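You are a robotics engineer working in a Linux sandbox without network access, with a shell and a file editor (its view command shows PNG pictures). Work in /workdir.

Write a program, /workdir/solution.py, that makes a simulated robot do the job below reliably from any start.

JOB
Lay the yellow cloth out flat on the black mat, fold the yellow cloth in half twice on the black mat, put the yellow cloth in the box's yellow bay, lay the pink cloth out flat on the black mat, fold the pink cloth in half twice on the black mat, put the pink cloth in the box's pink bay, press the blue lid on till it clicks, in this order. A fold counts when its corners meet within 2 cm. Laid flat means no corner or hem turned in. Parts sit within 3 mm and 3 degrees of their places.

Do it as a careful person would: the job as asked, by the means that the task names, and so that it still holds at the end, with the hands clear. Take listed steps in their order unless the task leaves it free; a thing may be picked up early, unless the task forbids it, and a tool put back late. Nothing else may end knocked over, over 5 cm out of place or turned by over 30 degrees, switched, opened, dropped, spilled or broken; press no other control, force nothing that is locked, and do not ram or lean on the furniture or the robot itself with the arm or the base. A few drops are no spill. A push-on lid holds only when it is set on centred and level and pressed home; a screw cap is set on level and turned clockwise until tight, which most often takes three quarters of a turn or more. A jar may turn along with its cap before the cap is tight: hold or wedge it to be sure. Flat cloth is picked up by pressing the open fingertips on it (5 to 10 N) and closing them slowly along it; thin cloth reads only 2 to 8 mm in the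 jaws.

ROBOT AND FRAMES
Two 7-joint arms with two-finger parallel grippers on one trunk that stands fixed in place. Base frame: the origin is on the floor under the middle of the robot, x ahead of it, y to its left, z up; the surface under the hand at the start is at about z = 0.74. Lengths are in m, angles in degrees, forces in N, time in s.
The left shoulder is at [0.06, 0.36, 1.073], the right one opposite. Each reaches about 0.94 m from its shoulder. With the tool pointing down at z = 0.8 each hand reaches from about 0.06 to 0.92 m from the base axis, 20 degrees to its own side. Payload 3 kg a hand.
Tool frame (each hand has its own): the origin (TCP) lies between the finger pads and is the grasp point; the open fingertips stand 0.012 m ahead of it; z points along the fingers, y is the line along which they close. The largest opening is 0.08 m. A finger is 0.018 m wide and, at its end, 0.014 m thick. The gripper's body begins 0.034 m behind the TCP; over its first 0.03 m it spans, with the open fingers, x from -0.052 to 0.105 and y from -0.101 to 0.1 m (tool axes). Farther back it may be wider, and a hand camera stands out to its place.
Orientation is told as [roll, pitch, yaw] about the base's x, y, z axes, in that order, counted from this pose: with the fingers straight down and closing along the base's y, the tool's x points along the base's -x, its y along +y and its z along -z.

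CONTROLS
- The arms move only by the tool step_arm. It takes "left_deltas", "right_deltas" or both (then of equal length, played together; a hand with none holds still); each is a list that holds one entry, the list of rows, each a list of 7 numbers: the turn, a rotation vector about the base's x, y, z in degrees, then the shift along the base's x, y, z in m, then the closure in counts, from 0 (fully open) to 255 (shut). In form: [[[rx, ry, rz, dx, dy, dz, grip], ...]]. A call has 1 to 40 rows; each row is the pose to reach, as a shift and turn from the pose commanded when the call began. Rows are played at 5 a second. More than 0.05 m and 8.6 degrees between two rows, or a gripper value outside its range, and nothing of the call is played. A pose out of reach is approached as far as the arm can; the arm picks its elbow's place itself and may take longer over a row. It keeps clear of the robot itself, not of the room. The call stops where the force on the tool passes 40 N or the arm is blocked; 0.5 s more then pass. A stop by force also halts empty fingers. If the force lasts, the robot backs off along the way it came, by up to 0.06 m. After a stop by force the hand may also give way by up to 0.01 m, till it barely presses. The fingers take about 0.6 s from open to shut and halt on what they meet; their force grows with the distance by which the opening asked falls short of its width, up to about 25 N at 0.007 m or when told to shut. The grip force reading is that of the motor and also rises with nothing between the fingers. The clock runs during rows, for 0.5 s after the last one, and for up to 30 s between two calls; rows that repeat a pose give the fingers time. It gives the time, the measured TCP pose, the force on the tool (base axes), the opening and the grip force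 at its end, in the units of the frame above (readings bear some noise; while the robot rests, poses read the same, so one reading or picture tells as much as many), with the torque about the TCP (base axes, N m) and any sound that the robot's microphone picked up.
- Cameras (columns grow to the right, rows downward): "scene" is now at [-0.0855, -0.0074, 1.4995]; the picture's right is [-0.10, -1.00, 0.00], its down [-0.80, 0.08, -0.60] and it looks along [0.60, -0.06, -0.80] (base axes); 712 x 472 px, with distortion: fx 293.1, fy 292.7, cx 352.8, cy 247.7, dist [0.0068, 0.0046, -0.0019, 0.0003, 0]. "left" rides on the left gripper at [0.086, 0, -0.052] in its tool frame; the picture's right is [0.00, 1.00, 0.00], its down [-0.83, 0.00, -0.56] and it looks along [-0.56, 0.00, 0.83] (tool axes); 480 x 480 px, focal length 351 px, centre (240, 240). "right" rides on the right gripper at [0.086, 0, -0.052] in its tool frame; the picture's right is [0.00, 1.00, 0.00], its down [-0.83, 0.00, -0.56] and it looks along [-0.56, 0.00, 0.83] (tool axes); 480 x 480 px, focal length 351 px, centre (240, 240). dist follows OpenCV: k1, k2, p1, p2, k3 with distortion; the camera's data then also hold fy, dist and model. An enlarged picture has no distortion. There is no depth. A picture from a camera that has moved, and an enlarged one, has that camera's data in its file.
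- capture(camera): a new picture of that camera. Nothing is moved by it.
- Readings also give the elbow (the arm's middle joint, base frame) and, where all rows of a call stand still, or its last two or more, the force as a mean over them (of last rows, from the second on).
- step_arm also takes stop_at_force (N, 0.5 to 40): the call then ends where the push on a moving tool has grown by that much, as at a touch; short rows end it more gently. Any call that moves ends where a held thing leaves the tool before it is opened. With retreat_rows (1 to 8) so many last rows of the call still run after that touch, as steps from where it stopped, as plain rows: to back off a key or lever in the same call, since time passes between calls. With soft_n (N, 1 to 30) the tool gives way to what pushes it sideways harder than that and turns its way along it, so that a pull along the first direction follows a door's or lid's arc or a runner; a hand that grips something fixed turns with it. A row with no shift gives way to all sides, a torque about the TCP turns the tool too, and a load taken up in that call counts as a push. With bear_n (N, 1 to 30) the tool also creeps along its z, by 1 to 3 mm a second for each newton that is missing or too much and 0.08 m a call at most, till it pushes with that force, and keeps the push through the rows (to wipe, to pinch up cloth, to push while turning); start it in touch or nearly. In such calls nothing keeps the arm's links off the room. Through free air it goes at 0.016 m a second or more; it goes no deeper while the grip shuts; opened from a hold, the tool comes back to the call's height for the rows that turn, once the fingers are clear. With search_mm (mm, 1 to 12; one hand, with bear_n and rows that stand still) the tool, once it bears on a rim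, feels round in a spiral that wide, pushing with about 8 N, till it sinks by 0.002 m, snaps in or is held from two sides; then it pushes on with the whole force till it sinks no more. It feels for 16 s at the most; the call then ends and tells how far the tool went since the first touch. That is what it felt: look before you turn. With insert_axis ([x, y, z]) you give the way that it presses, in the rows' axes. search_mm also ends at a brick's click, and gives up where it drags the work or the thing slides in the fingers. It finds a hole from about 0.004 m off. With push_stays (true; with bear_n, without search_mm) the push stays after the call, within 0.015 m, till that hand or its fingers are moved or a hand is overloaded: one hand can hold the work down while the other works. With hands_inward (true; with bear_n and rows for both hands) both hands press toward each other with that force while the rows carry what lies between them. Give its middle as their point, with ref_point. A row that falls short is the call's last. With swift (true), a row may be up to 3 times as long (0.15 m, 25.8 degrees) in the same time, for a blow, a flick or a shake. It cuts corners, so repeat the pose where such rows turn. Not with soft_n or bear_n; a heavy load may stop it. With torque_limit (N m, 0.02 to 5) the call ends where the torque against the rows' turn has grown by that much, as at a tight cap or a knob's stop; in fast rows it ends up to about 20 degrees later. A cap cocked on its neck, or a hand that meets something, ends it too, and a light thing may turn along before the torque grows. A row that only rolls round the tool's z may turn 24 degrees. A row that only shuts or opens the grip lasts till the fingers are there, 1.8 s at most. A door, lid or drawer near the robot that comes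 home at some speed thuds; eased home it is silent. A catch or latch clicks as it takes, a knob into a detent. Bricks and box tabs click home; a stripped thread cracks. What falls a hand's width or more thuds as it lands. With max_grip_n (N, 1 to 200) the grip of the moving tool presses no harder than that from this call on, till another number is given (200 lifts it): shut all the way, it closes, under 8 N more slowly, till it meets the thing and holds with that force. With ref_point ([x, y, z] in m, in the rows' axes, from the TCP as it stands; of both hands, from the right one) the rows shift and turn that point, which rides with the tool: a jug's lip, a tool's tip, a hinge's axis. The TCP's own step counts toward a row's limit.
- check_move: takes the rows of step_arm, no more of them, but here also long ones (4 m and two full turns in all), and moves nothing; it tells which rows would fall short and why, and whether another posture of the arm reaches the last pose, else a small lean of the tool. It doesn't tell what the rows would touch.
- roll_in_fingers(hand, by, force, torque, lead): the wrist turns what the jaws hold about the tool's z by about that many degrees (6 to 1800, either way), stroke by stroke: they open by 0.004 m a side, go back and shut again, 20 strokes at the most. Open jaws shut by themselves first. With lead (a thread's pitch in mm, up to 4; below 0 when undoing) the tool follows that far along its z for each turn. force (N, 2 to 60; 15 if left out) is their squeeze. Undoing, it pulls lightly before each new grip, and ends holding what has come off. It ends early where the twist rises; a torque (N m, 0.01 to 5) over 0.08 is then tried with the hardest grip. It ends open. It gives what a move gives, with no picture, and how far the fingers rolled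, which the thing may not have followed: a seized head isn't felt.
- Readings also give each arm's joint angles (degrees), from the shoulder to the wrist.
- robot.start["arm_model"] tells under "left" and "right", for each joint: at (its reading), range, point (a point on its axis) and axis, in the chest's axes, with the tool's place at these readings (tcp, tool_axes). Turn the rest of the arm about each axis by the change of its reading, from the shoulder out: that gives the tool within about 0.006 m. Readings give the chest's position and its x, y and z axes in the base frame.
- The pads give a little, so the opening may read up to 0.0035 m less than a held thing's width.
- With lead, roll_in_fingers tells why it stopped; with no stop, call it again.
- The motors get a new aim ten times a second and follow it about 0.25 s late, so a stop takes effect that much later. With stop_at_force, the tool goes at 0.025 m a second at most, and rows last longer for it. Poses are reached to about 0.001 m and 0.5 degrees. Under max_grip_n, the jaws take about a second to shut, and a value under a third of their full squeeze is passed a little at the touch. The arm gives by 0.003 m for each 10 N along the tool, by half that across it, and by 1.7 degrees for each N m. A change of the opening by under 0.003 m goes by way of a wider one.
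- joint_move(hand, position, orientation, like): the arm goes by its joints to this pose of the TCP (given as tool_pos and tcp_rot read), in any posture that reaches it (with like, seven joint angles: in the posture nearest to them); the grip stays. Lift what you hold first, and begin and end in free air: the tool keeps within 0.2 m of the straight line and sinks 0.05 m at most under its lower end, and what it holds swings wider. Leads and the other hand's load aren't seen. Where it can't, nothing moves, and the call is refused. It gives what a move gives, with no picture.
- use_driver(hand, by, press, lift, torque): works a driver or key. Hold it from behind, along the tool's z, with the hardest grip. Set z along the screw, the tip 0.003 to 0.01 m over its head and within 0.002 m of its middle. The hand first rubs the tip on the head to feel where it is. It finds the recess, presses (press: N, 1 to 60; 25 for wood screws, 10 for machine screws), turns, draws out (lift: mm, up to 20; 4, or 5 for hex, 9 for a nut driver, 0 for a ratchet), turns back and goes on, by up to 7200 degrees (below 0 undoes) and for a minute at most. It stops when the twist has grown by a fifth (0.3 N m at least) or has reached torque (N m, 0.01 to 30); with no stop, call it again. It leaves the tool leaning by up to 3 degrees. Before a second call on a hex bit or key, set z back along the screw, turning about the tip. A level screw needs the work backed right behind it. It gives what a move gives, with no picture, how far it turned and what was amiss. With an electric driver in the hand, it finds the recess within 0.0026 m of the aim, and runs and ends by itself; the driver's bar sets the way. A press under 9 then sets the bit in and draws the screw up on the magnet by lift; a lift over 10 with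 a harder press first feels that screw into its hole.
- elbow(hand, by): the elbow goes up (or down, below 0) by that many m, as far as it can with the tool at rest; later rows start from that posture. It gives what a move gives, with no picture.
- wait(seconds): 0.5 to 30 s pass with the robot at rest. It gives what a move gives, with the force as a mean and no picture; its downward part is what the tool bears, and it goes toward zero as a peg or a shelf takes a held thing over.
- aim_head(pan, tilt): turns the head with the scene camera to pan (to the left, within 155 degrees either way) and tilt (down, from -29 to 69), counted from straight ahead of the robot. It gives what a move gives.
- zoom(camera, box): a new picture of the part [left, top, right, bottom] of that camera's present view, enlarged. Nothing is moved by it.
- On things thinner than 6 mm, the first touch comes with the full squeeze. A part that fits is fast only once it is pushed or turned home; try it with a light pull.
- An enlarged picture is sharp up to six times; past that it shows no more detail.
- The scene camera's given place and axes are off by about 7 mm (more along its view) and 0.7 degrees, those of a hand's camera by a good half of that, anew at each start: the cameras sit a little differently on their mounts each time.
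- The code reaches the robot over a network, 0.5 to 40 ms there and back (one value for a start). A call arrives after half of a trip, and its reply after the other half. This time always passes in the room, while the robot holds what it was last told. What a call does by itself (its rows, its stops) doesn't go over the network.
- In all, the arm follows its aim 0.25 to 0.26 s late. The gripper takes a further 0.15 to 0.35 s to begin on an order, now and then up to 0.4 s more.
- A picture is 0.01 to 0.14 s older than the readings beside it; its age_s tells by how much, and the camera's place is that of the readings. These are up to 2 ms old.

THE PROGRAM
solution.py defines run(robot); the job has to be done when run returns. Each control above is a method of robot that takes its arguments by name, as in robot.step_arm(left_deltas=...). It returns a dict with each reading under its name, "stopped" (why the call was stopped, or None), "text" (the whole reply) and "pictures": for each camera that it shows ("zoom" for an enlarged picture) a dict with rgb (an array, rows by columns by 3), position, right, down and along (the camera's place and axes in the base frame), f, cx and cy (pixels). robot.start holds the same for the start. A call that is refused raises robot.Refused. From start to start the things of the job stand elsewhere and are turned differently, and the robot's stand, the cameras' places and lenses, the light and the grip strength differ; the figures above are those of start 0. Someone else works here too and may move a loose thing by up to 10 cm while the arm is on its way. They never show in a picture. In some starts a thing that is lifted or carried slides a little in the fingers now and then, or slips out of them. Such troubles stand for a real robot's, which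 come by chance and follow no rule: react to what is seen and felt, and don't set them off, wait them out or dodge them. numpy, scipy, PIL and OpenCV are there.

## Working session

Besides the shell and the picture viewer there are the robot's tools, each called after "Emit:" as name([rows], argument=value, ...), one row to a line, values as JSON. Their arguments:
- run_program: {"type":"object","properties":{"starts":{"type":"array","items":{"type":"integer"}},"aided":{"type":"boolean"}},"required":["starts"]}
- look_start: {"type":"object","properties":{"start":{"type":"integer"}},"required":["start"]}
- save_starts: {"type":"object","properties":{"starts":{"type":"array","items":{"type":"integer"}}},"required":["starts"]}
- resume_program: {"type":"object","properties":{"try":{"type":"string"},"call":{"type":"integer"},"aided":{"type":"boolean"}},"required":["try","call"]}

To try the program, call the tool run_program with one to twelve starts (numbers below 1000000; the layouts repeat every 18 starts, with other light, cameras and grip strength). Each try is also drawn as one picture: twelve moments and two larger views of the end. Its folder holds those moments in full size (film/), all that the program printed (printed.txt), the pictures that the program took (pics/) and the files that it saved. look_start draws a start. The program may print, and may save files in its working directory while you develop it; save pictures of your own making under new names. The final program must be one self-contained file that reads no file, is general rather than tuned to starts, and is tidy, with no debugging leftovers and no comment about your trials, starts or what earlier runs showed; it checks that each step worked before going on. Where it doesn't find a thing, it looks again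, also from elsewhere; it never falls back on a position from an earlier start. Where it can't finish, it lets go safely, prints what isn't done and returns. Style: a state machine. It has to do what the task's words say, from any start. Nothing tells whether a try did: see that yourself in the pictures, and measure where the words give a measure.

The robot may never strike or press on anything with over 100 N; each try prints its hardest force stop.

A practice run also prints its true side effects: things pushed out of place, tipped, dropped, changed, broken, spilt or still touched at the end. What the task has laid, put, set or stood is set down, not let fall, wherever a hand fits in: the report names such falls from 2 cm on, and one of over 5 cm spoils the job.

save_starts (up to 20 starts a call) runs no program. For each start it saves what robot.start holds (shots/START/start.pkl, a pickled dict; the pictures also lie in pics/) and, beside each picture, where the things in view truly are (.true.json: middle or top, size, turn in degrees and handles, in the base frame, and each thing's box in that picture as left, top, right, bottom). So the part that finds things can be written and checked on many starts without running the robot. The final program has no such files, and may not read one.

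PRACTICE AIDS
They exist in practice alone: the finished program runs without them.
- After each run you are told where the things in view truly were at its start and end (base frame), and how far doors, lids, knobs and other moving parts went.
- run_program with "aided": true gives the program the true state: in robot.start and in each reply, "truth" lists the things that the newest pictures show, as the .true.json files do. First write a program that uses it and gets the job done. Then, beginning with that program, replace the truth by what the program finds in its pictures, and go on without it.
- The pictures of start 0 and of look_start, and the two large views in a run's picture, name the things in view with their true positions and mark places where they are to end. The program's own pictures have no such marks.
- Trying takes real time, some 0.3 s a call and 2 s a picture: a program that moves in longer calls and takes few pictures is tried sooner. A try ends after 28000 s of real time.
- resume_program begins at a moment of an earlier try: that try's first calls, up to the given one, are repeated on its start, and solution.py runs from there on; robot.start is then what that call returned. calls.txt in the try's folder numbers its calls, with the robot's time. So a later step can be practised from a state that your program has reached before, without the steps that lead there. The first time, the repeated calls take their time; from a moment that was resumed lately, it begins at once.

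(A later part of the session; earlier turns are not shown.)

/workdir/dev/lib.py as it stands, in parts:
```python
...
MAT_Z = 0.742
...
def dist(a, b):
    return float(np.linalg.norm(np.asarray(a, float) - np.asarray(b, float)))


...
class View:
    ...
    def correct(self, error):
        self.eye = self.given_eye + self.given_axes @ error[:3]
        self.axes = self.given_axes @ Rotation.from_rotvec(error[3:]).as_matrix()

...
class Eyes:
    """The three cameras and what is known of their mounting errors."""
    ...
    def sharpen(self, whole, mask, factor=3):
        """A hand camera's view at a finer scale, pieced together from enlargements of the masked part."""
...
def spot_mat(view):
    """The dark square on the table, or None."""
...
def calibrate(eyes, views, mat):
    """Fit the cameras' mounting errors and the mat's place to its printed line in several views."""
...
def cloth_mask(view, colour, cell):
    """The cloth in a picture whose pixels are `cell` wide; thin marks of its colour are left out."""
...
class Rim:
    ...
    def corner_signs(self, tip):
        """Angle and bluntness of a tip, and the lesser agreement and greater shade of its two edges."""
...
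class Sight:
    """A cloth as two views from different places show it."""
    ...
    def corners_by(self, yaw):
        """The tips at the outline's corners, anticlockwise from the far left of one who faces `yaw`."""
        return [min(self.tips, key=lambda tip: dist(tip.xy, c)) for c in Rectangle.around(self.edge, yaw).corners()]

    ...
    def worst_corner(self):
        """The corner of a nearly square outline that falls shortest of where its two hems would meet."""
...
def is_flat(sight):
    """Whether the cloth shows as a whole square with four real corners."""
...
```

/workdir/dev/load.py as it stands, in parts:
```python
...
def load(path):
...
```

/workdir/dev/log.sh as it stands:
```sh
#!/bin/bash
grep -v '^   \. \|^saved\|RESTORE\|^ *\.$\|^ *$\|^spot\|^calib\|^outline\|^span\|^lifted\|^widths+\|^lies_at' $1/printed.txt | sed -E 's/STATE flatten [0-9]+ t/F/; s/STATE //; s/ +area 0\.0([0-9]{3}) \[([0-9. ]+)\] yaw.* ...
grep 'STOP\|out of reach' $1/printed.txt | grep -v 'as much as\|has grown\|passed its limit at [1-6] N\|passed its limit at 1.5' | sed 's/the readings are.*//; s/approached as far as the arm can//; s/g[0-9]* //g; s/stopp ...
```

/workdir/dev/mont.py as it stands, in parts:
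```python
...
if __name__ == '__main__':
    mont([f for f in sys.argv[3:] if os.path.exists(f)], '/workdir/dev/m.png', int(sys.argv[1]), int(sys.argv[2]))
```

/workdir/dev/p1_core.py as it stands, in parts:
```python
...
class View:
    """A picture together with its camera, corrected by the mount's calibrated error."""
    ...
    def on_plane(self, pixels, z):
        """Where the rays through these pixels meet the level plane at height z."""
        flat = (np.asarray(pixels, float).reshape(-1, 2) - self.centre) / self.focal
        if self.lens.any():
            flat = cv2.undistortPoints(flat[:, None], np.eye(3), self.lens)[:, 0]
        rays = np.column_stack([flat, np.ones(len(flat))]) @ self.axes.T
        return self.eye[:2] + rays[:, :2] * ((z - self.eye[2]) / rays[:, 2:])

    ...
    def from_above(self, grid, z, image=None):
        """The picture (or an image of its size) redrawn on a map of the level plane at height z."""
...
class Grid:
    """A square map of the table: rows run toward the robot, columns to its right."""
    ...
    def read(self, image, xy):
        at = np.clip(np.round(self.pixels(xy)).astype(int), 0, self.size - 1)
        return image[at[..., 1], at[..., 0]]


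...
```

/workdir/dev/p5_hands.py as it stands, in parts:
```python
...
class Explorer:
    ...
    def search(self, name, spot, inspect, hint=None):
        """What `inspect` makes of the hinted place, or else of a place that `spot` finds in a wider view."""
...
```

Emit:
run_program(starts=[105,114])

```text
start 105: the program ran to its end; ended at 937 s after 880 calls; force stops 1, the hardest at 40 N; side effects: none; picture: runs/142_start105/film.png
truly, at the start (base frame, m): yellow cloth middle [0.486, 0.386, 0.761]; black mat top [0.595, 0.07, 0.742], turned -90.0 degrees; box's yellow bay top [0.517, -0.205, 0.744], turned -90.0 degrees; pink cloth middle [0.741, 0.396, 0.757]; box's pink bay top [0.692, -0.205, 0.744], turned -90.0 degrees; blue lid middle [0.614, -0.411, 0.757], turned -85.0 degrees; grey wipe box middle [0.605, -0.205, 0.76], turned -90.0 degrees
truly, at the end (base frame, m): yellow cloth middle [0.524, -0.196, 0.75]; black mat top [0.595, 0.07, 0.742], turned -90.0 degrees; box's yellow bay top [0.519, -0.206, 0.744], turned -90.0 degrees; pink cloth middle [0.69, -0.194, 0.749]; box's pink bay top [0.694, -0.205, 0.744], turned -90.0 degrees; blue lid middle [0.606, -0.206, 0.791], turned -90.0 degrees; ring nut middle [0.54, -0.625, 0.744], turned -90.0 degrees; thumb nut middle [0.475, -0.66, 0.746], turned -90.0 degrees; yellow knob middle [0.615, -0.615, 0.749], turned -160.0 degrees; ring nut middle [0.54, -0.672, 0.744], turned -90.0 degrees; thumb nut middle [0.475, -0.72, 0.746], turned -90.0 degrees; blue knob middle [0.615, -0.667, 0.749], turned -110.0 degrees; ring nut middle [0.54, -0.719, 0.744], turned -90.0 degrees; folded work t-shirt middle [0.625, 0.728, 0.769], turned -89.0 degrees; folded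 work t-shirt middle [0.621, 0.718, 0.749], turned -91.0 degrees; red knob middle [0.615, -0.719, 0.749], turned -50.0 degrees
s 265 cm2
  158.1 s  the yellow cloth is not flat yet, it covers 319 cm2
  185.9 s  the yellow cloth is not flat yet, it covers 291 cm2
  214.3 s  trouble in flatten: a pinch came up empty
  220.8 s  the yellow cloth is not flat yet, it covers 287 cm2
  251.9 s  the yellow cloth is not flat yet, it covers 308 cm2
  279.1 s  the yellow cloth is not flat yet, it covers 582 cm2
  292.1 s  the yellow cloth is not flat yet, it covers 644 cm2
  306.5 s  the yellow cloth is laid out, 258 by 260 mm
  331.3 s  after the first fold it is 259 by 129 mm
  346.8 s  trouble in fold_again: only 3.5 mm in the jaws, so the strip's lower layer was not taken along
  349.9 s  after the first fold it is 260 by 130 mm
  371.5 s  after the second fold it is 128 by 130 mm
  374.0 s  on the mat its corners lie within 11 mm
  386.0 s  on the mat its corners lie within 12 mm
  411.3 s  in the bay its corners lie within 21 mm
  422.1 s  in the bay its corners lie within 14 mm
  433.1 s  in the bay its corners lie within 13 mm
  444.7 s  in the bay its corners lie within 12 mm
  450.5 s  the pink cloth is not flat yet, it covers 113 cm2
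  477.7 s  the pink cloth is not flat yet, it covers 232 cm2
  512.6 s  the pink cloth is not flat yet, it covers 278 cm2
  548.7 s  the pink cloth is not flat yet, it covers 612 cm2
  563.0 s  the pink cloth is not flat yet, it covers 620 cm2
  576.1 s  the pink cloth is not flat yet, it covers 622 cm2
  599.8 s  the pink cloth is not flat yet, it covers 587 cm2
  613.3 s  the pink cloth is not flat yet, it covers 596 cm2
  638.9 s  the pink cloth is not flat yet, it covers 568 cm2
  651.9 s  the pink cloth is not flat yet, it covers 669 cm2
  665.8 s  the pink cloth is laid out, 260 by 261 mm
  702.3 s  after the first fold it is 274 by 136 mm
  702.3 s  the pink cloth is not flat yet, it covers 343 cm2
  730.7 s  the pink cloth is not flat yet, it covers 425 cm2
  756.1 s  the pink cloth is not flat yet, it covers 601 cm2
  770.9 s  the pink cloth is not flat yet, it covers 663 cm2
  783.1 s  the pink cloth is not flat yet, it covers 665 cm2
  794.6 s  the pink cloth is laid out, 259 by 260 mm
  819.8 s  after the first fold it is 260 by 128 mm
  843.7 s  after the second fold it is 131 by 130 mm
  846.2 s  on the mat its corners lie within 8 mm
  860.2 s  on the mat its corners lie within 12 mm
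  885.6 s  in the bay its corners lie within 28 mm
  897.6 s  in the bay its corners lie within 9 mm
Done: both cloths are folded and boxed, the lid is on.

start 114: the program ran to its end; ended at 718 s after 650 calls; force stops 4, the hardest at 40 N; side effects: none; picture: runs/142_start114/film.png
truly, at the start (base frame, m): yellow cloth middle [0.553, 0.389, 0.759]; black mat top [0.645, 0.07, 0.742], turned -90.0 degrees; box's yellow bay top [0.567, -0.205, 0.744], turned -90.0 degrees; pink cloth middle [0.813, 0.341, 0.754]; box's pink bay top [0.742, -0.205, 0.744], turned -90.0 degrees; blue lid middle [0.722, -0.443, 0.757], turned -89.0 degrees; grey wipe box middle [0.655, -0.205, 0.76], turned -90.0 degrees
truly, at the end (base frame, m): yellow cloth middle [0.565, -0.202, 0.75]; black mat top [0.645, 0.07, 0.742], turned -90.0 degrees; box's yellow bay top [0.569, -0.205, 0.744], turned -90.0 degrees; pink cloth middle [0.745, -0.206, 0.748]; box's pink bay top [0.744, -0.206, 0.744], turned -90.0 degrees; blue lid middle [0.657, -0.205, 0.791], turned -90.0 degrees; thumb nut middle [0.525, -0.66, 0.746], turned -90.0 degrees; ring nut middle [0.59, -0.625, 0.744], turned -90.0 degrees; ring nut middle [0.59, -0.672, 0.744], turned -90.0 degrees; yellow knob middle [0.665, -0.615, 0.749], turned -160.0 degrees; thumb nut middle [0.525, -0.72, 0.746], turned -90.0 degrees; ring nut middle [0.59, -0.719, 0.744], turned -90.0 degrees; blue knob middle [0.665, -0.667, 0.749], turned -110.0 degrees; folded work t-shirt middle [0.675, 0.728, 0.769], turned -89.0 degrees
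   17.0 s  the yellow cloth is not flat yet, it covers 166 cm2
   42.7 s  the yellow cloth is not flat yet, it covers 256 cm2
   73.3 s  the yellow cloth is not flat yet, it covers 265 cm2
  104.7 s  the yellow cloth is not flat yet, it covers 189 cm2
  130.4 s  the yellow cloth is not flat yet, it covers 270 cm2
  149.1 s  trouble in flatten: the cloth slipped from a hand
  164.3 s  the yellow cloth is not flat yet, it covers 228 cm2
  192.8 s  the yellow cloth is not flat yet, it covers 344 cm2
  231.3 s  the yellow cloth is not flat yet, it covers 343 cm2
  262.8 s  the yellow cloth is not flat yet, it covers 530 cm2
  279.4 s  the yellow cloth is not flat yet, it covers 636 cm2
  291.3 s  the yellow cloth is not flat yet, it covers 643 cm2
  305.5 s  the yellow cloth is not flat yet, it covers 644 cm2
  329.2 s  the yellow cloth is not flat yet, it covers 556 cm2
  341.8 s  the yellow cloth is not flat yet, it covers 651 cm2
  355.0 s  the yellow cloth is laid out, 257 by 258 mm
  380.7 s  after the first fold it is 260 by 125 mm
  404.9 s  after the second fold it is 129 by 129 mm
  407.4 s  on the mat its corners lie within 9 mm
  421.3 s  on the mat its corners lie within 9 mm
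  447.2 s  in the bay its corners lie within 19 mm
  458.2 s  in the bay its corners lie within 9 mm
  464.4 s  the pink cloth is not flat yet, it covers 160 cm2
  491.6 s  the pink cloth is not flat yet, it covers 239 cm2
  519.6 s  the pink cloth is not flat yet, it covers 311 cm2
  549.1 s  the pink cloth is not flat yet, it covers 588 cm2
  561.7 s  the pink cloth is not flat yet, it covers 654 cm2
  574.5 s  the pink cloth is laid out, 257 by 259 mm
  603.3 s  after the first fold it is 261 by 126 mm
  624.8 s  after the second fold it is 129 by 131 mm
  627.3 s  on the mat its corners lie within 8 mm
  639.6 s  on the mat its corners lie within 8 mm
  667.4 s  in the bay its corners lie within 19 mm
  677.8 s  in the bay its corners lie within 6 mm
Done: both cloths are folded and boxed, the lid is on.
```

```bash
cd /workdir/runs/142_start105; ls pics | sed -n 1,24p | tr '\n' ' '; ls pics | wc -l; sed -n 1,30p calls.txt | tr '\n' ';'; cat pics/$(ls pics | grep json | sed -n 12p)
```

```text
000_left.json 000_left.png 000_right.json 000_right.png 000_scene.json 000_scene.png 002_scene.json 002_scene.png 003_scene.json 003_scene.png 004_zoom.json 004_zoom.png 006_left.json 006_left.png 007_right.json 007_right.png 009_left.json 009_left.png 010_right.json 010_right.png 013_scene.json 013_scene.png 015_right.json 015_right.png 750
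1 1.9 s step_arm;2 1.9 s capture;3 2.0 s capture;4 2.0 s zoom;5 4.1 s step_arm;6 4.1 s capture;7 4.1 s capture;8 6.4 s step_arm;9 6.4 s capture;10 6.4 s capture;11 8.7 s step_arm;12 8.7 s capture;13 11.2 s step_arm;14 11.2 s capture;15 11.8 s zoom;16 13.8 s step_arm;17 13.8 s capture;18 15.4 s step_arm;19 15.4 s capture;20 15.4 s zoom;21 15.4 s zoom;22 16.9 s step_arm;23 16.9 s capture;24 17.0 s zoom;25 17.0 s zoom;26 19.3 s step_arm;27 20.8 s step_arm;28 22.1 s step_arm;29 23.2 s step_arm;30 26.5 s step_arm;{"position": [0.6144, -0.2049, 1.1429], "right": [-0.0043, 1.0, -0.004], "down": [1.0, 0.0043, 0.006], "along": [0.0061, -0.004, -1.0], "f": 350.6, "cx": 240.0, "cy": 240.0, "age_s": 0.046}
```

View /workdir/runs/142_start105/film.png

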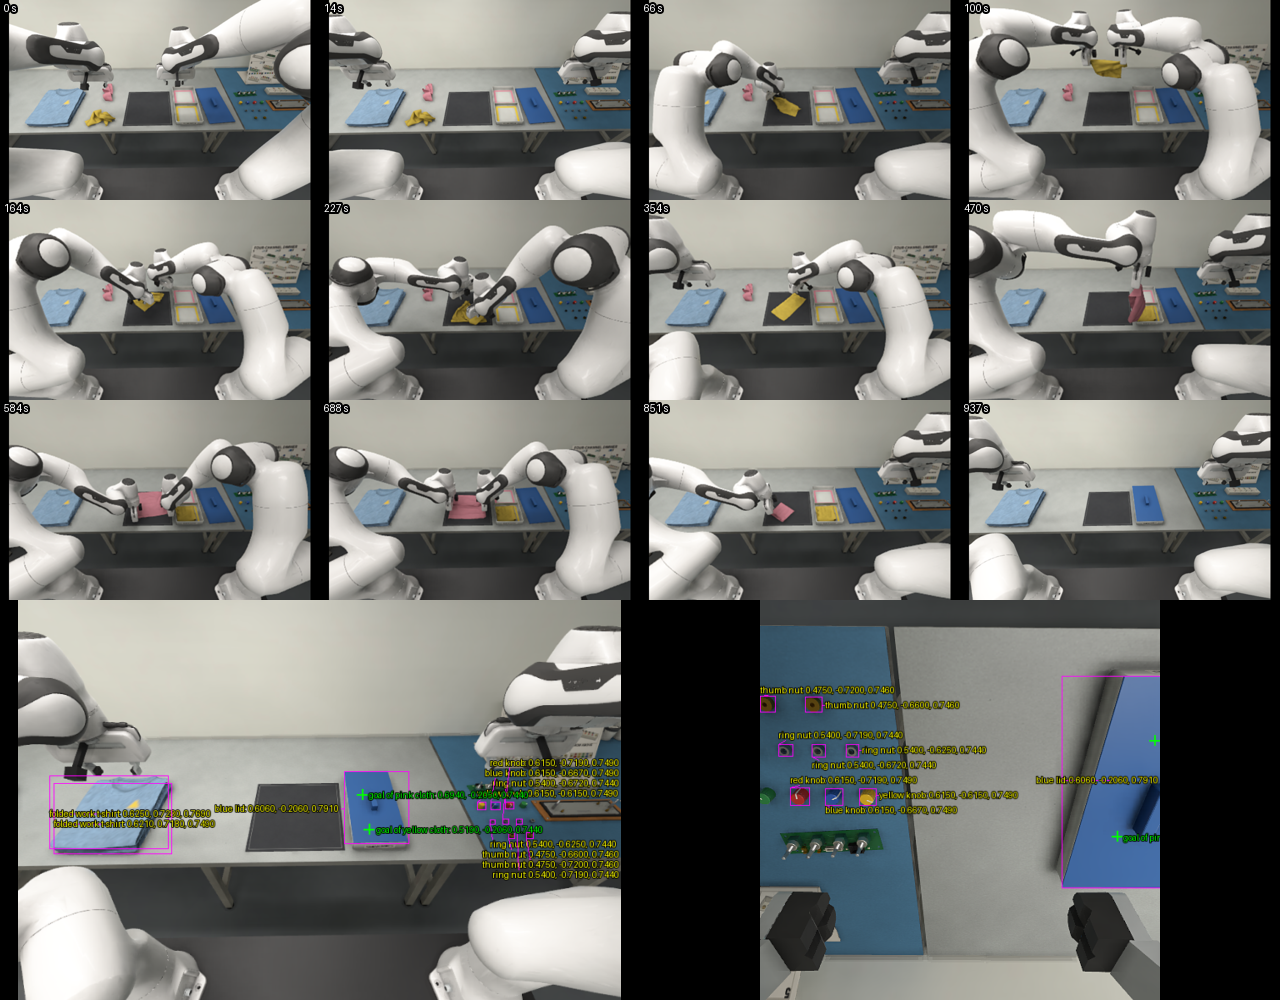

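```bash
cd /workdir/dev; cat > key.py <<'E'
import sys, re, json, glob, os
import numpy as np, cv2
sys.path.insert(0, '/workdir/dev/old'); from final_a import *
def view(f):
    j = json.load(open(f[:-4] + '.json')); j['rgb'] = cv2.imread(f)[..., ::-1]; return View('x', j, np.zeros(6))
def frames(d, pattern):
    calls = [l.split() for l in open(d + '/calls.txt')]
    calls = [(int(c[0]), float(c[1]), c[3]) for c in calls]
    pics = {int(os.path.basename(f).split('_')[0]): f for f in glob.glob(d + '/pics/*.png')}
    lines = [m for l in open(d + '/printed.txt') if (m := re.match(r'\s*([\d.]+) s  (.*)', l))]
    out = []
    for i, m in enumerate(lines):
        t, text = float(m[1]), m[2]
        nxt = lines[i + 1][2] if i + 1 < len(lines) else ''
        if pattern == 'key':
            if not ('laid out' in text or ('first fold' in text and 'second' in nxt) or ('corners' in text and text[:10] != nxt[:10])): continue
        elif '-' in pattern:
            a, b = map(float, pattern.split('-'))
            if not a <= t <= b or 'trouble' in text: continue
        elif not re.search(pattern, text): continue
        ns = [n for n, tt, k in calls if tt <= t + 0.06]
        n = ns[-1]
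        while calls[n - 1][2] != 'step_arm' or n >= len(calls) or calls[n][2] != 'capture': n -= 1
        grp = []
        n += 1
        while n <= len(calls) and calls[n - 1][2] in ('capture', 'zoom'): grp.append(n); n += 1
        if 'corners' in text:
            v = view(pics[grp[-1]]); c = v.on_plane([[240, 240]], 0.748)[0]; g = Grid(c, 0.1, 0.0004); im = v.from_above(g, 0.748).copy(); bar = 50
        else:
            caps = [k for k in grp if calls[k - 1][2] == 'capture']; first = caps[0]; last = caps[1] if len(caps) > 1 else grp[-1] + 1
            v = view(pics[first]); zs = [view(pics[k]) for k in range(first + 1, last)]
            c = np.mean([z.on_plane([[240, 240]], 0.745)[0] for z in zs] or [v.on_plane([[240, 240]], 0.745)[0]], 0)
            g = Grid(c, 0.175, 0.0007); im = v.from_above(g, 0.745).copy(); bar = 29
            for z in zs:
                mk = z.from_above(g, 0.745, np.full(z.rgb.shape[:2], 255, np.uint8)) > 250; im[mk] = z.from_above(g, 0.745)[mk]
        cv2.line(im, (10, 490), (10 + bar, 490), (0, 255, 0), 3)
        cv2.putText(im, '%s %.0f %s' % (d.split('start')[1], t, ' '.join(re.findall(r'\d+', text.replace('cm2', '')))), (5, 20), 0, 0.7, (0, 255, 255), 2)
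        out.append(im)
    return out
pattern, cols, size = sys.argv[1], int(sys.argv[2]), int(sys.argv[3])
ims = [cv2.resize(i, (size, size), interpolation=cv2.INTER_AREA) for d in sys.argv[4:] for i in frames(d, pattern)]
ims += [np.zeros_like(ims[0])] * (-len(ims) % cols)
cv2.imwrite('/workdir/dev/m.png', np.vstack([np.hstack(ims[i:i + cols]) for i in range(0, len(ims), cols)])[..., ::-1])
E
rm -f m.png; python3 key.py key 5 380 ../runs/142_start105 ../runs/142_start114
```

```text
Traceback (most recent call last):
  File "/workdir/dev/key.py", line 41, in <module>
    ims = [cv2.resize(i, (size, size), interpolation=cv2.INTER_AREA) for d in sys.argv[4:] for i in frames(d, pattern)]
                                                                                                    ~~~~~~^^^^^^^^^^^^
  File "/workdir/dev/key.py", line 31, in frames
    v = view(pics[first]); zs = [view(pics[k]) for k in range(first + 1, last)]
             ~~~~^^^^^^^
KeyError: 315
```

View /workdir/dev/m.png

```text
The path /workdir/dev/m.png does not exist. Please provide a valid path.
```

```bash
cd /workdir/runs/142_start105; ls pics | grep png | tr '\n' ' ' | cut -c1-1500; echo; grep -n 'capture\|zoom' calls.txt | cut -d: -f2 | awk '{printf "%s%s ", $1, substr($4,1,1)}' | cut -c1-600; ls pics | grep -c png; grep -c 'capture\|zoom' calls.txt; awk '{print $4}' calls.txt | sort | uniq -c
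```

```text
000_left.png 000_right.png 000_scene.png 002_scene.png 003_scene.png 004_zoom.png 006_left.png 007_right.png 009_left.png 010_right.png 013_scene.png 015_right.png 016_zoom.png 019_scene.png 021_left.png 022_zoom.png 023_zoom.png 025_left.png 026_zoom.png 027_zoom.png 045_left.png 046_right.png 047_zoom.png 048_zoom.png 049_zoom.png 050_zoom.png 051_zoom.png 052_zoom.png 070_left.png 071_right.png 072_zoom.png 073_zoom.png 074_zoom.png 075_zoom.png 076_zoom.png 077_zoom.png 106_left.png 107_right.png 108_zoom.png 109_zoom.png 110_zoom.png 111_zoom.png 127_left.png 128_right.png 129_zoom.png 130_zoom.png 131_zoom.png 132_zoom.png 133_zoom.png 134_zoom.png 152_left.png 153_right.png 154_zoom.png 155_zoom.png 156_zoom.png 157_zoom.png 158_zoom.png 159_zoom.png 160_zoom.png 161_zoom.png 179_left.png 180_right.png 181_zoom.png 182_zoom.png 183_zoom.png 184_zoom.png 185_zoom.png 186_zoom.png 187_zoom.png 188_zoom.png 213_left.png 214_right.png 215_zoom.png 216_zoom.png 217_zoom.png 218_zoom.png 219_zoom.png 220_zoom.png 221_zoom.png 222_zoom.png 240_left.png 241_right.png 242_zoom.png 243_zoom.png 244_zoom.png 245_zoom.png 246_zoom.png 247_zoom.png 248_zoom.png 249_zoom.png 266_left.png 267_right.png 268_zoom.png 269_zoom.png 270_zoom.png 271_zoom.png 272_zoom.png 273_zoom.png 274_zoom.png 275_zoom.png 285_left.png 286_right.png 287_zoom.png 288_zoom.png 289_zoom.png 290_zoom.png 291_zoom.png 292_zoom.png 293_zoom.png 294_zoom.png 303_left.png 304_right.png 305_zoom.png 306_zoom.pn

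2c 3c 4z 6c 7c 9c 10c 12c 14c 15z 17c 19c 20z 21z 23c 24z 25z 39c 40c 41z 42z 43z 44z 45z 46z 60c 61c 62z 63z 64z 65z 66z 67z 89c 90c 91z 92z 93z 94z 107c 108c 109z 110z 111z 112z 113z 114z 129c 130c 131z 132z 133z 134z 135z 136z 137z 138z 153c 154c 155z 156z 157z 158z 159z 160z 161z 162z 184c 185c 186z 187z 188z 189z 190z 191z 192z 193z 209c 210c 211z 212z 213z 214z 215z 216z 217z 218z 233c 234c 235z 236z 237z 238z 239z 240z 241z 242z 251c 252c 253z 254z 255z 256z 257z 258z 259z 260z 268c 269c 270z 271z 272z 273z 274z 275z 276z 277z 290c 291c 292z 293z 294z 295z 296z 297z 298z 299z 315c 316c 
375
372
    107 capture
    508 step_arm
    265 zoom
```

```bash
cd /workdir/dev; python3 - <<'E'
t=open('key.py').read()
t=t.replace("""    pics = {int(os.path.basename(f).split('_')[0]): f for f in glob.glob(d + '/pics/*.png')}
""","""    pics = dict(zip([c[0] for c in calls if c[2] in ('capture', 'zoom')], sorted(glob.glob(d + '/pics/*.png'), key=lambda f: int(os.path.basename(f).split('_')[0]))[3:]))
""")
open('key.py','w').write(t)
E
rm -f m.png; python3 key.py key 5 380 ../runs/142_start105 ../runs/142_start114
```

```text
(no output)
```

View /workdir/dev/m.png

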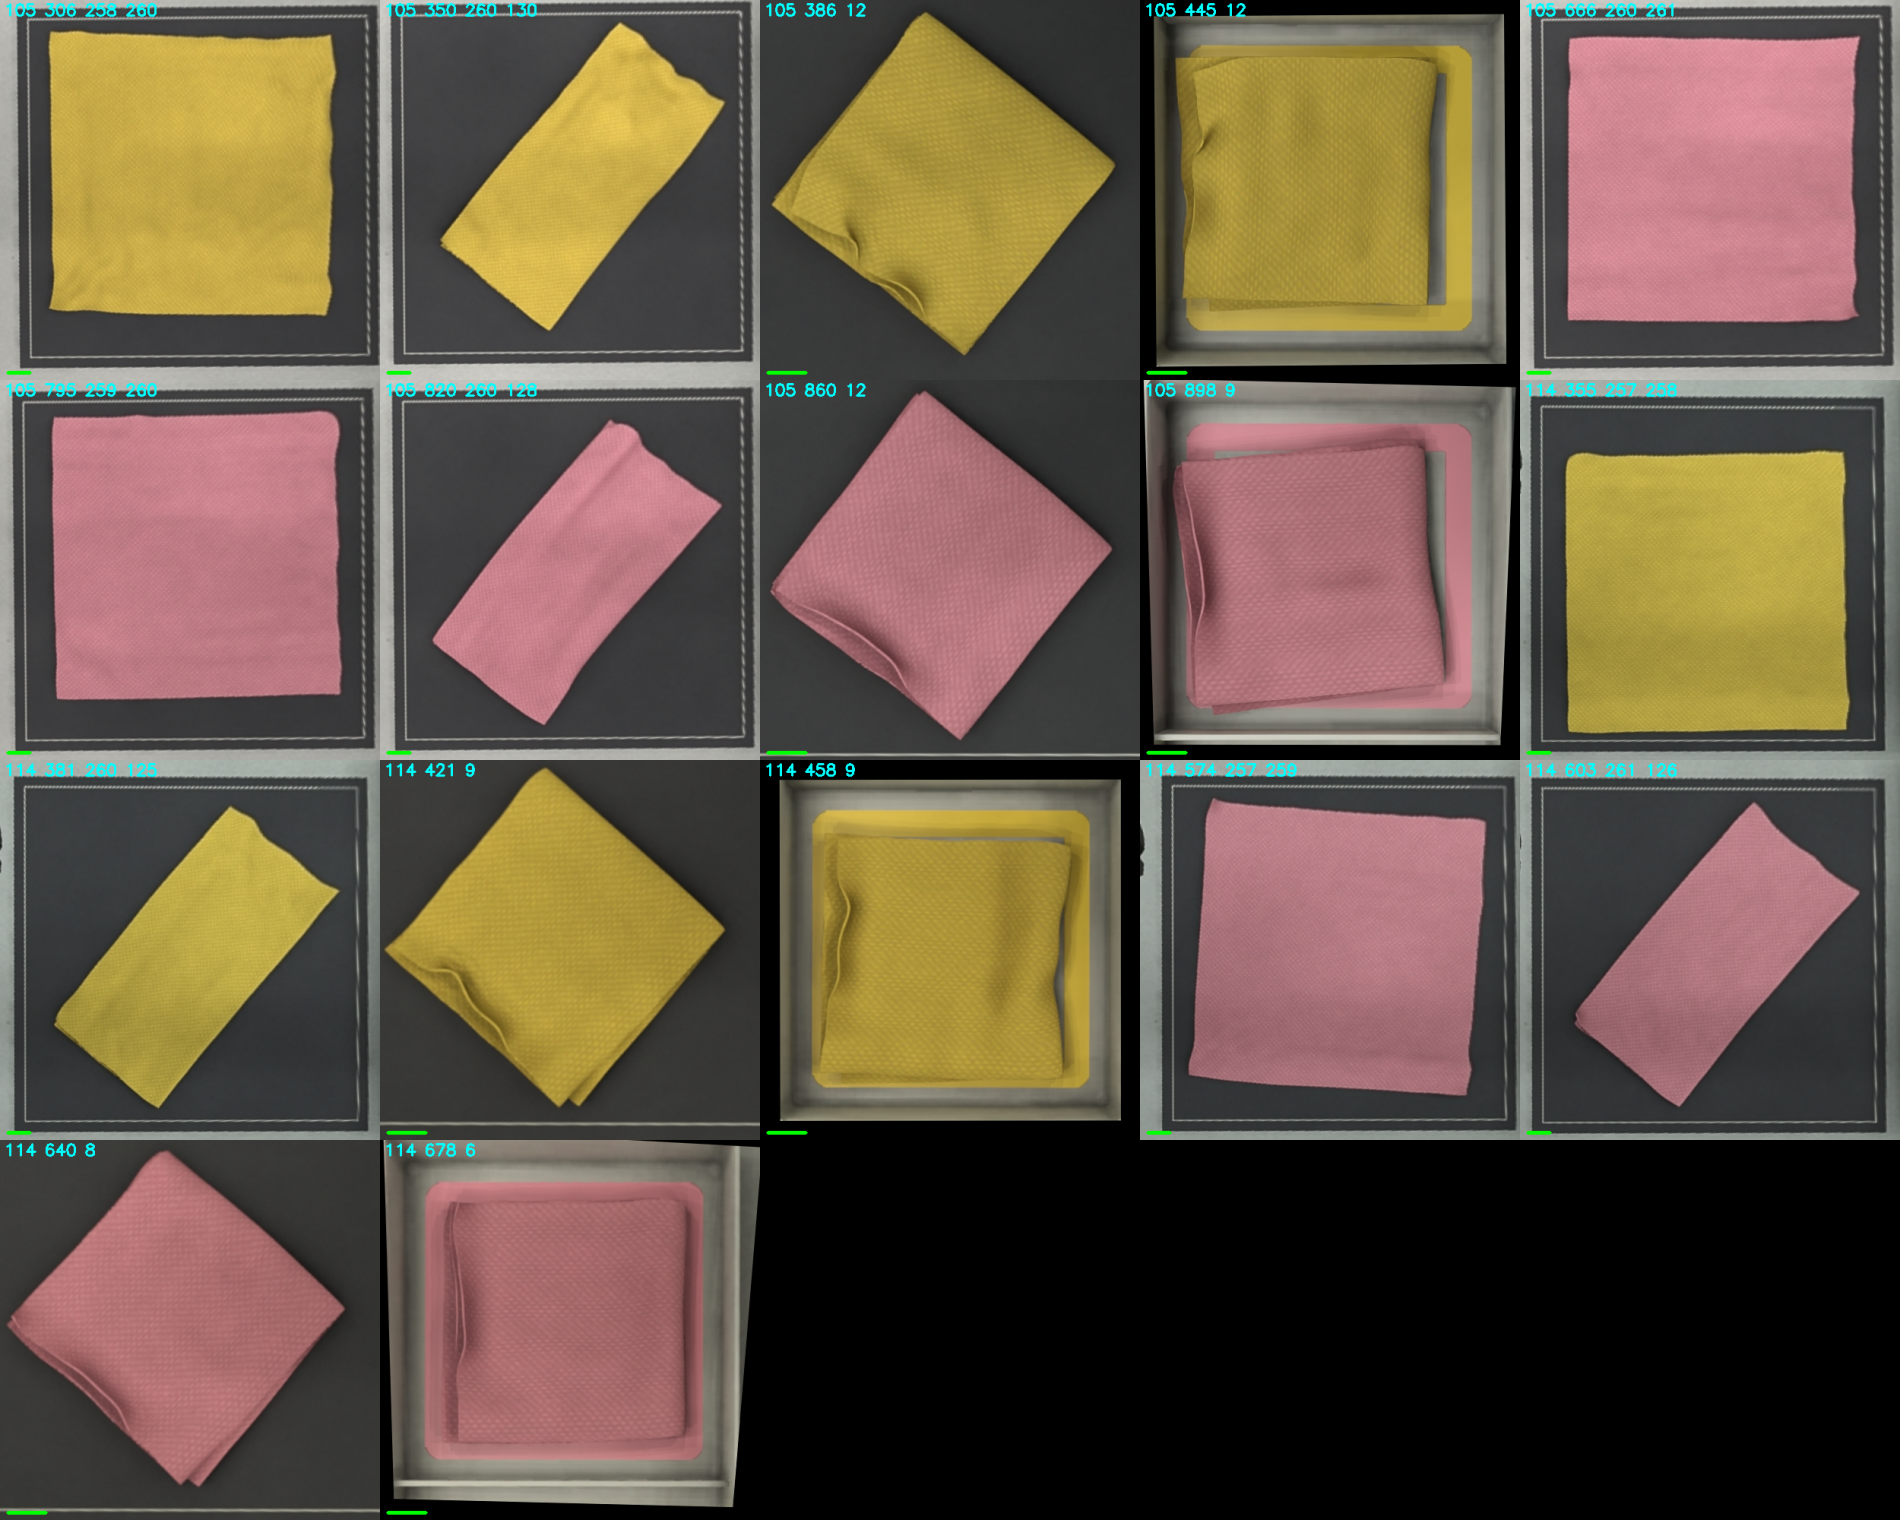

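```bash
cd /workdir/dev; cat > sights.py <<'E'
import sys, re, json, glob, os, copy
import numpy as np, cv2
from lib import *
import lib
def view(f, cam='x'):
    j = json.load(open(f[:-4] + '.json')); j['rgb'] = cv2.imread(f)[..., ::-1]; return View(cam, j, np.zeros(6))
class Run:
    def __init__(s, d):
        s.d = d; s.calls = [(int(c[0]), float(c[1]), c[3]) for c in (l.split() for l in open(d + '/calls.txt'))]
        s.pics = dict(zip([c[0] for c in s.calls if c[2] in ('capture', 'zoom')], sorted(glob.glob(d + '/pics/*.png'), key=lambda f: int(os.path.basename(f).split('_')[0]))[3:]))
        s.lines = [(float(m[1]), m[2]) for l in open(d + '/printed.txt') if (m := re.match(r'\s*([\d.]+) s  (.*)', l))]
        s.eyes = Eyes(None); ks = sorted(s.pics); cams = ['scene', 'left', 'right', 'left', 'right']
        mat = spot_mat(view(s.pics[ks[0]], 'scene'))
        s.mat = calibrate(s.eyes, [view(s.pics[k], c) for k, c in zip(ks[2:7], cams)], mat)
    def group(s, t):
        calls = s.calls; n = [n for n, tt, k in calls if tt <= t + 0.06][-1]
        while calls[n - 1][2] != 'step_arm' or n >= len(calls) or calls[n][2] != 'capture': n -= 1
        grp = []; n += 1
        while n <= len(calls) and calls[n - 1][2] in ('capture', 'zoom'): grp.append(n); n += 1
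        return grp
    def sight(s, t, colour):
        grp = s.group(t); caps = [k for k in grp if s.calls[k - 1][2] == 'capture']; zs = [k for k in grp if k not in caps]
        s.eyes.zoom = lambda cam, box: view(s.pics[zs.pop(0)], cam)
        views = []
        for k in caps:
            cam = s.pics[k].split('_')[-1][:-4]; w = view(s.pics[k], cam); w.correct(s.eyes.error[cam])
            views.append(s.eyes.sharpen(w, cloth_mask(w, colour, (w.eye[2] - MAT_Z) / w.focal[0])))
        return Sight(views, colour)
def montage(ims, cols, size=None):
    if size: ims = [cv2.resize(i, (size, size), interpolation=cv2.INTER_AREA) for i in ims]
    ims = ims + [np.zeros_like(ims[0])] * (-len(ims) % cols)
    cv2.imwrite('/workdir/dev/m.png', np.vstack([np.hstack(ims[i:i + cols]) for i in range(0, len(ims), cols)])[..., ::-1])
E
cat > corners.py <<'E'
from sights import *
ims = []
for d in sys.argv[2:]:
    r = Run(d)
    for t, text in r.lines:
        if 'laid out' in text or (sys.argv[1] == 'all' and re.search(r'covers 6[1-9]', text)):
            s = r.sight(t, text.split()[1]); print(d, t, is_flat(s)); ear = s.worst_corner()
            tip = min(s.corners_by(0), key=lambda t: dist(t.xy, ear.corner)); sg = np.mean([rim.corner_signs(tip) for rim in s.rims], 0)
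            print('    ear %.1f' % (1000 * ear.depth), sg.round(4), 'h %.1f' % (tip.height * 1000))
            for v in s.views:
                im = v.from_above(Grid(ear.corner - ear.out * 0.025, 0.035, 0.0002), MAT_Z + 0.003).copy()
                cv2.putText(im, '%s %.0f e%.1f b%.2f' % (d.split('start')[1], t, 1000 * ear.depth, tip.belief), (5, 180), 0, 0.7, (0, 255, 255) if 'laid' in text else (255, 255, 255), 2); ims.append(im)
montage(ims, 6, 300)
E
cat p[1-7]_*.py p0_dev.py p9_draw.py > lib.py; rm -f m.png; python3 corners.py all ../runs/142_start105 ../runs/142_start114
```

```text
calib mat [0.5952 0.0697 0.0101 0.3116] rms 0.26 [100, 100, 100, 100, 100] [5.6, 0.6, -5.9, -2.9, -22.7, -14.5, 0.2, -0.7, 1.5, 4.9, 5.0, -2.9, 2.2, 1.0, 1.4, -4.4, -0.1, -10.7]
   flat? stray, sides, skew 0.0104 [0.2483, 0.2481, 0.255, 0.2562] 0.0092 [0.63, 0.92, 0.96, 0.65]
../runs/142_start105 292.1 False
    ear 12.5 [1.106826e+02 1.000000e-03 4.980000e-01 7.620000e-02] h 7.0
   flat? stray, sides, skew 0.0047 [0.2565, 0.2501, 0.2544, 0.2554] 0.0035 [0.96, 0.88, 0.96, 0.94]
../runs/142_start105 306.5 True
    ear 2.9 [9.6143e+01 7.0000e-04 8.6540e-01 1.1000e-03] h 1.4
   flat? stray, sides, skew 0.0271 [0.2466, 0.2449, 0.2522, 0.2013] 0.0341 [0.96, 0.5, 0.92, 0.02]
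../runs/142_start105 548.7 False
    ear 13.6 [ 7.40754e+01  2.00000e-03 -3.38200e-01  6.81400e-01] h 17.5
   flat? stray, sides, skew 0.0259 [0.25, 0.2465, 0.2521, 0.206] 0.0268 [0.95, 0.66, 0.93, 0.02]
../runs/142_start105 563.0 False
    ear 14.0 [ 1.152529e+02  1.300000e-03 -7.436000e-01  2.630000e-01] h 5.6
   flat? stray, sides, skew 0.0266 [0.2508, 0.2467, 0.2518, 0.2064] 0.0262 [0.95, 0.64, 0.94, 0.02]
../runs/142_start105 576.1 False
    ear 14.6 [ 1.163164e+02  1.300000e-03 -7.172000e-01  2.669000e-01] h 4.9
   flat? stray, sides, skew 0.0108 [0.26, 0.257, 0.2571, 0.2447] 0.0119 [0.95, 0.96, 0.08, 0.95]
../runs/142_start105 651.9 False
    ear 12.0 [ 1.290649e+02  5.000000e-04 -1.947000e-01  2.521000e-01] h 3.5
   flat? stray, sides, skew 0.0049 [0.2599, 0.256, 0.2603, 0.2509] 0.0044 [0.95, 0.96, 0.94, 0.96]
../runs/142_start105 665.8 True
    ear 4.5 [9.51773e+01 8.00000e-04 8.24500e-01 5.39000e-02] h 9.1
   flat? stray, sides, skew 0.0076 [0.2549, 0.253, 0.2578, 0.2468] 0.0091 [0.97, 0.95, 0.97, 0.83]
../runs/142_start105 770.9 False
    ear 4.1 [9.36014e+01 5.00000e-04 9.05100e-01 0.00000e+00] h 4.2
   flat? stray, sides, skew 0.0075 [0.2544, 0.2539, 0.2586, 0.2477] 0.0075 [0.97, 0.94, 0.97, 0.85]
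../runs/142_start105 783.1 False
    ear 3.8 [9.95894e+01 1.20000e-03 6.33600e-01 1.10000e-03] h 8.4
   flat? stray, sides, skew 0.0045 [0.2558, 0.256, 0.2587, 0.2537] 0.0042 [0.96, 0.96, 0.97, 0.9]
../runs/142_start105 794.6 True
    ear 2.5 [9.55508e+01 7.00000e-04 8.81900e-01 0.00000e+00] h 1.4
calib mat [ 0.6446  0.0703 -0.0038  0.3094] rms 0.20 [100, 100, 98, 100, 96] [-8.4, -2.3, 4.1, -5.6, 7.6, 4.7, 2.6, 3.8, 1.9, 0.2, -7.6, 3.8, -4.4, -0.8, -5.9, -2.2, 1.6, 1.7]
   flat? stray, sides, skew 0.011 [0.2393, 0.2513, 0.25, 0.2545] 0.0131 [0.04, 0.96, 0.96, 0.91]
../runs/142_start114 279.4 False
    ear 5.9 [ 1.220581e+02  9.000000e-04 -7.238000e-01  0.000000e+00] h 7.0
   flat? stray, sides, skew 0.0102 [0.2391, 0.2507, 0.2533, 0.2538] 0.0119 [0.06, 0.96, 0.96, 0.95]
../runs/142_start114 291.3 False
    ear 5.7 [ 1.203646e+02  9.000000e-04 -6.033000e-01  0.000000e+00] h 7.0
   flat? stray, sides, skew 0.0092 [0.2401, 0.2499, 0.2558, 0.2539] 0.0127 [0.12, 0.94, 0.97, 0.94]
../runs/142_start114 305.5 False
    ear 5.6 [ 1.174385e+02  8.000000e-04 -4.748000e-01  0.000000e+00] h 7.0
   flat? stray, sides, skew 0.012 [0.2544, 0.2424, 0.2539, 0.2549] 0.0073 [0.11, 0.96, 0.94, 0.95]
../runs/142_start114 341.8 False
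    ear 3.4 [ 1.105378e+02  1.200000e-03 -5.188000e-01  0.000000e+00] h 7.0
   flat? stray, sides, skew 0.0059 [0.2519, 0.2489, 0.2559, 0.2546] 0.006 [0.87, 0.96, 0.96, 0.96]
../runs/142_start114 355.0 True
    ear 3.4 [9.84261e+01 1.20000e-03 7.16000e-01 0.00000e+00] h 6.3
   flat? stray, sides, skew 0.0138 [0.243, 0.2504, 0.252, 0.2536] 0.0159 [0.1, 0.91, 0.94, 0.94]
../runs/142_start114 561.7 False
    ear 7.2 [ 1.234844e+02  6.000000e-04 -2.300000e-02  5.133000e-01] h 7.0
   flat? stray, sides, skew 0.0038 [0.2533, 0.25, 0.252, 0.2536] 0.0062 [0.95, 0.83, 0.95, 0.94]
../runs/142_start114 574.5 True
    ear 4.4 [9.59266e+01 7.00000e-04 7.80500e-01 0.00000e+00] h 7.0
```

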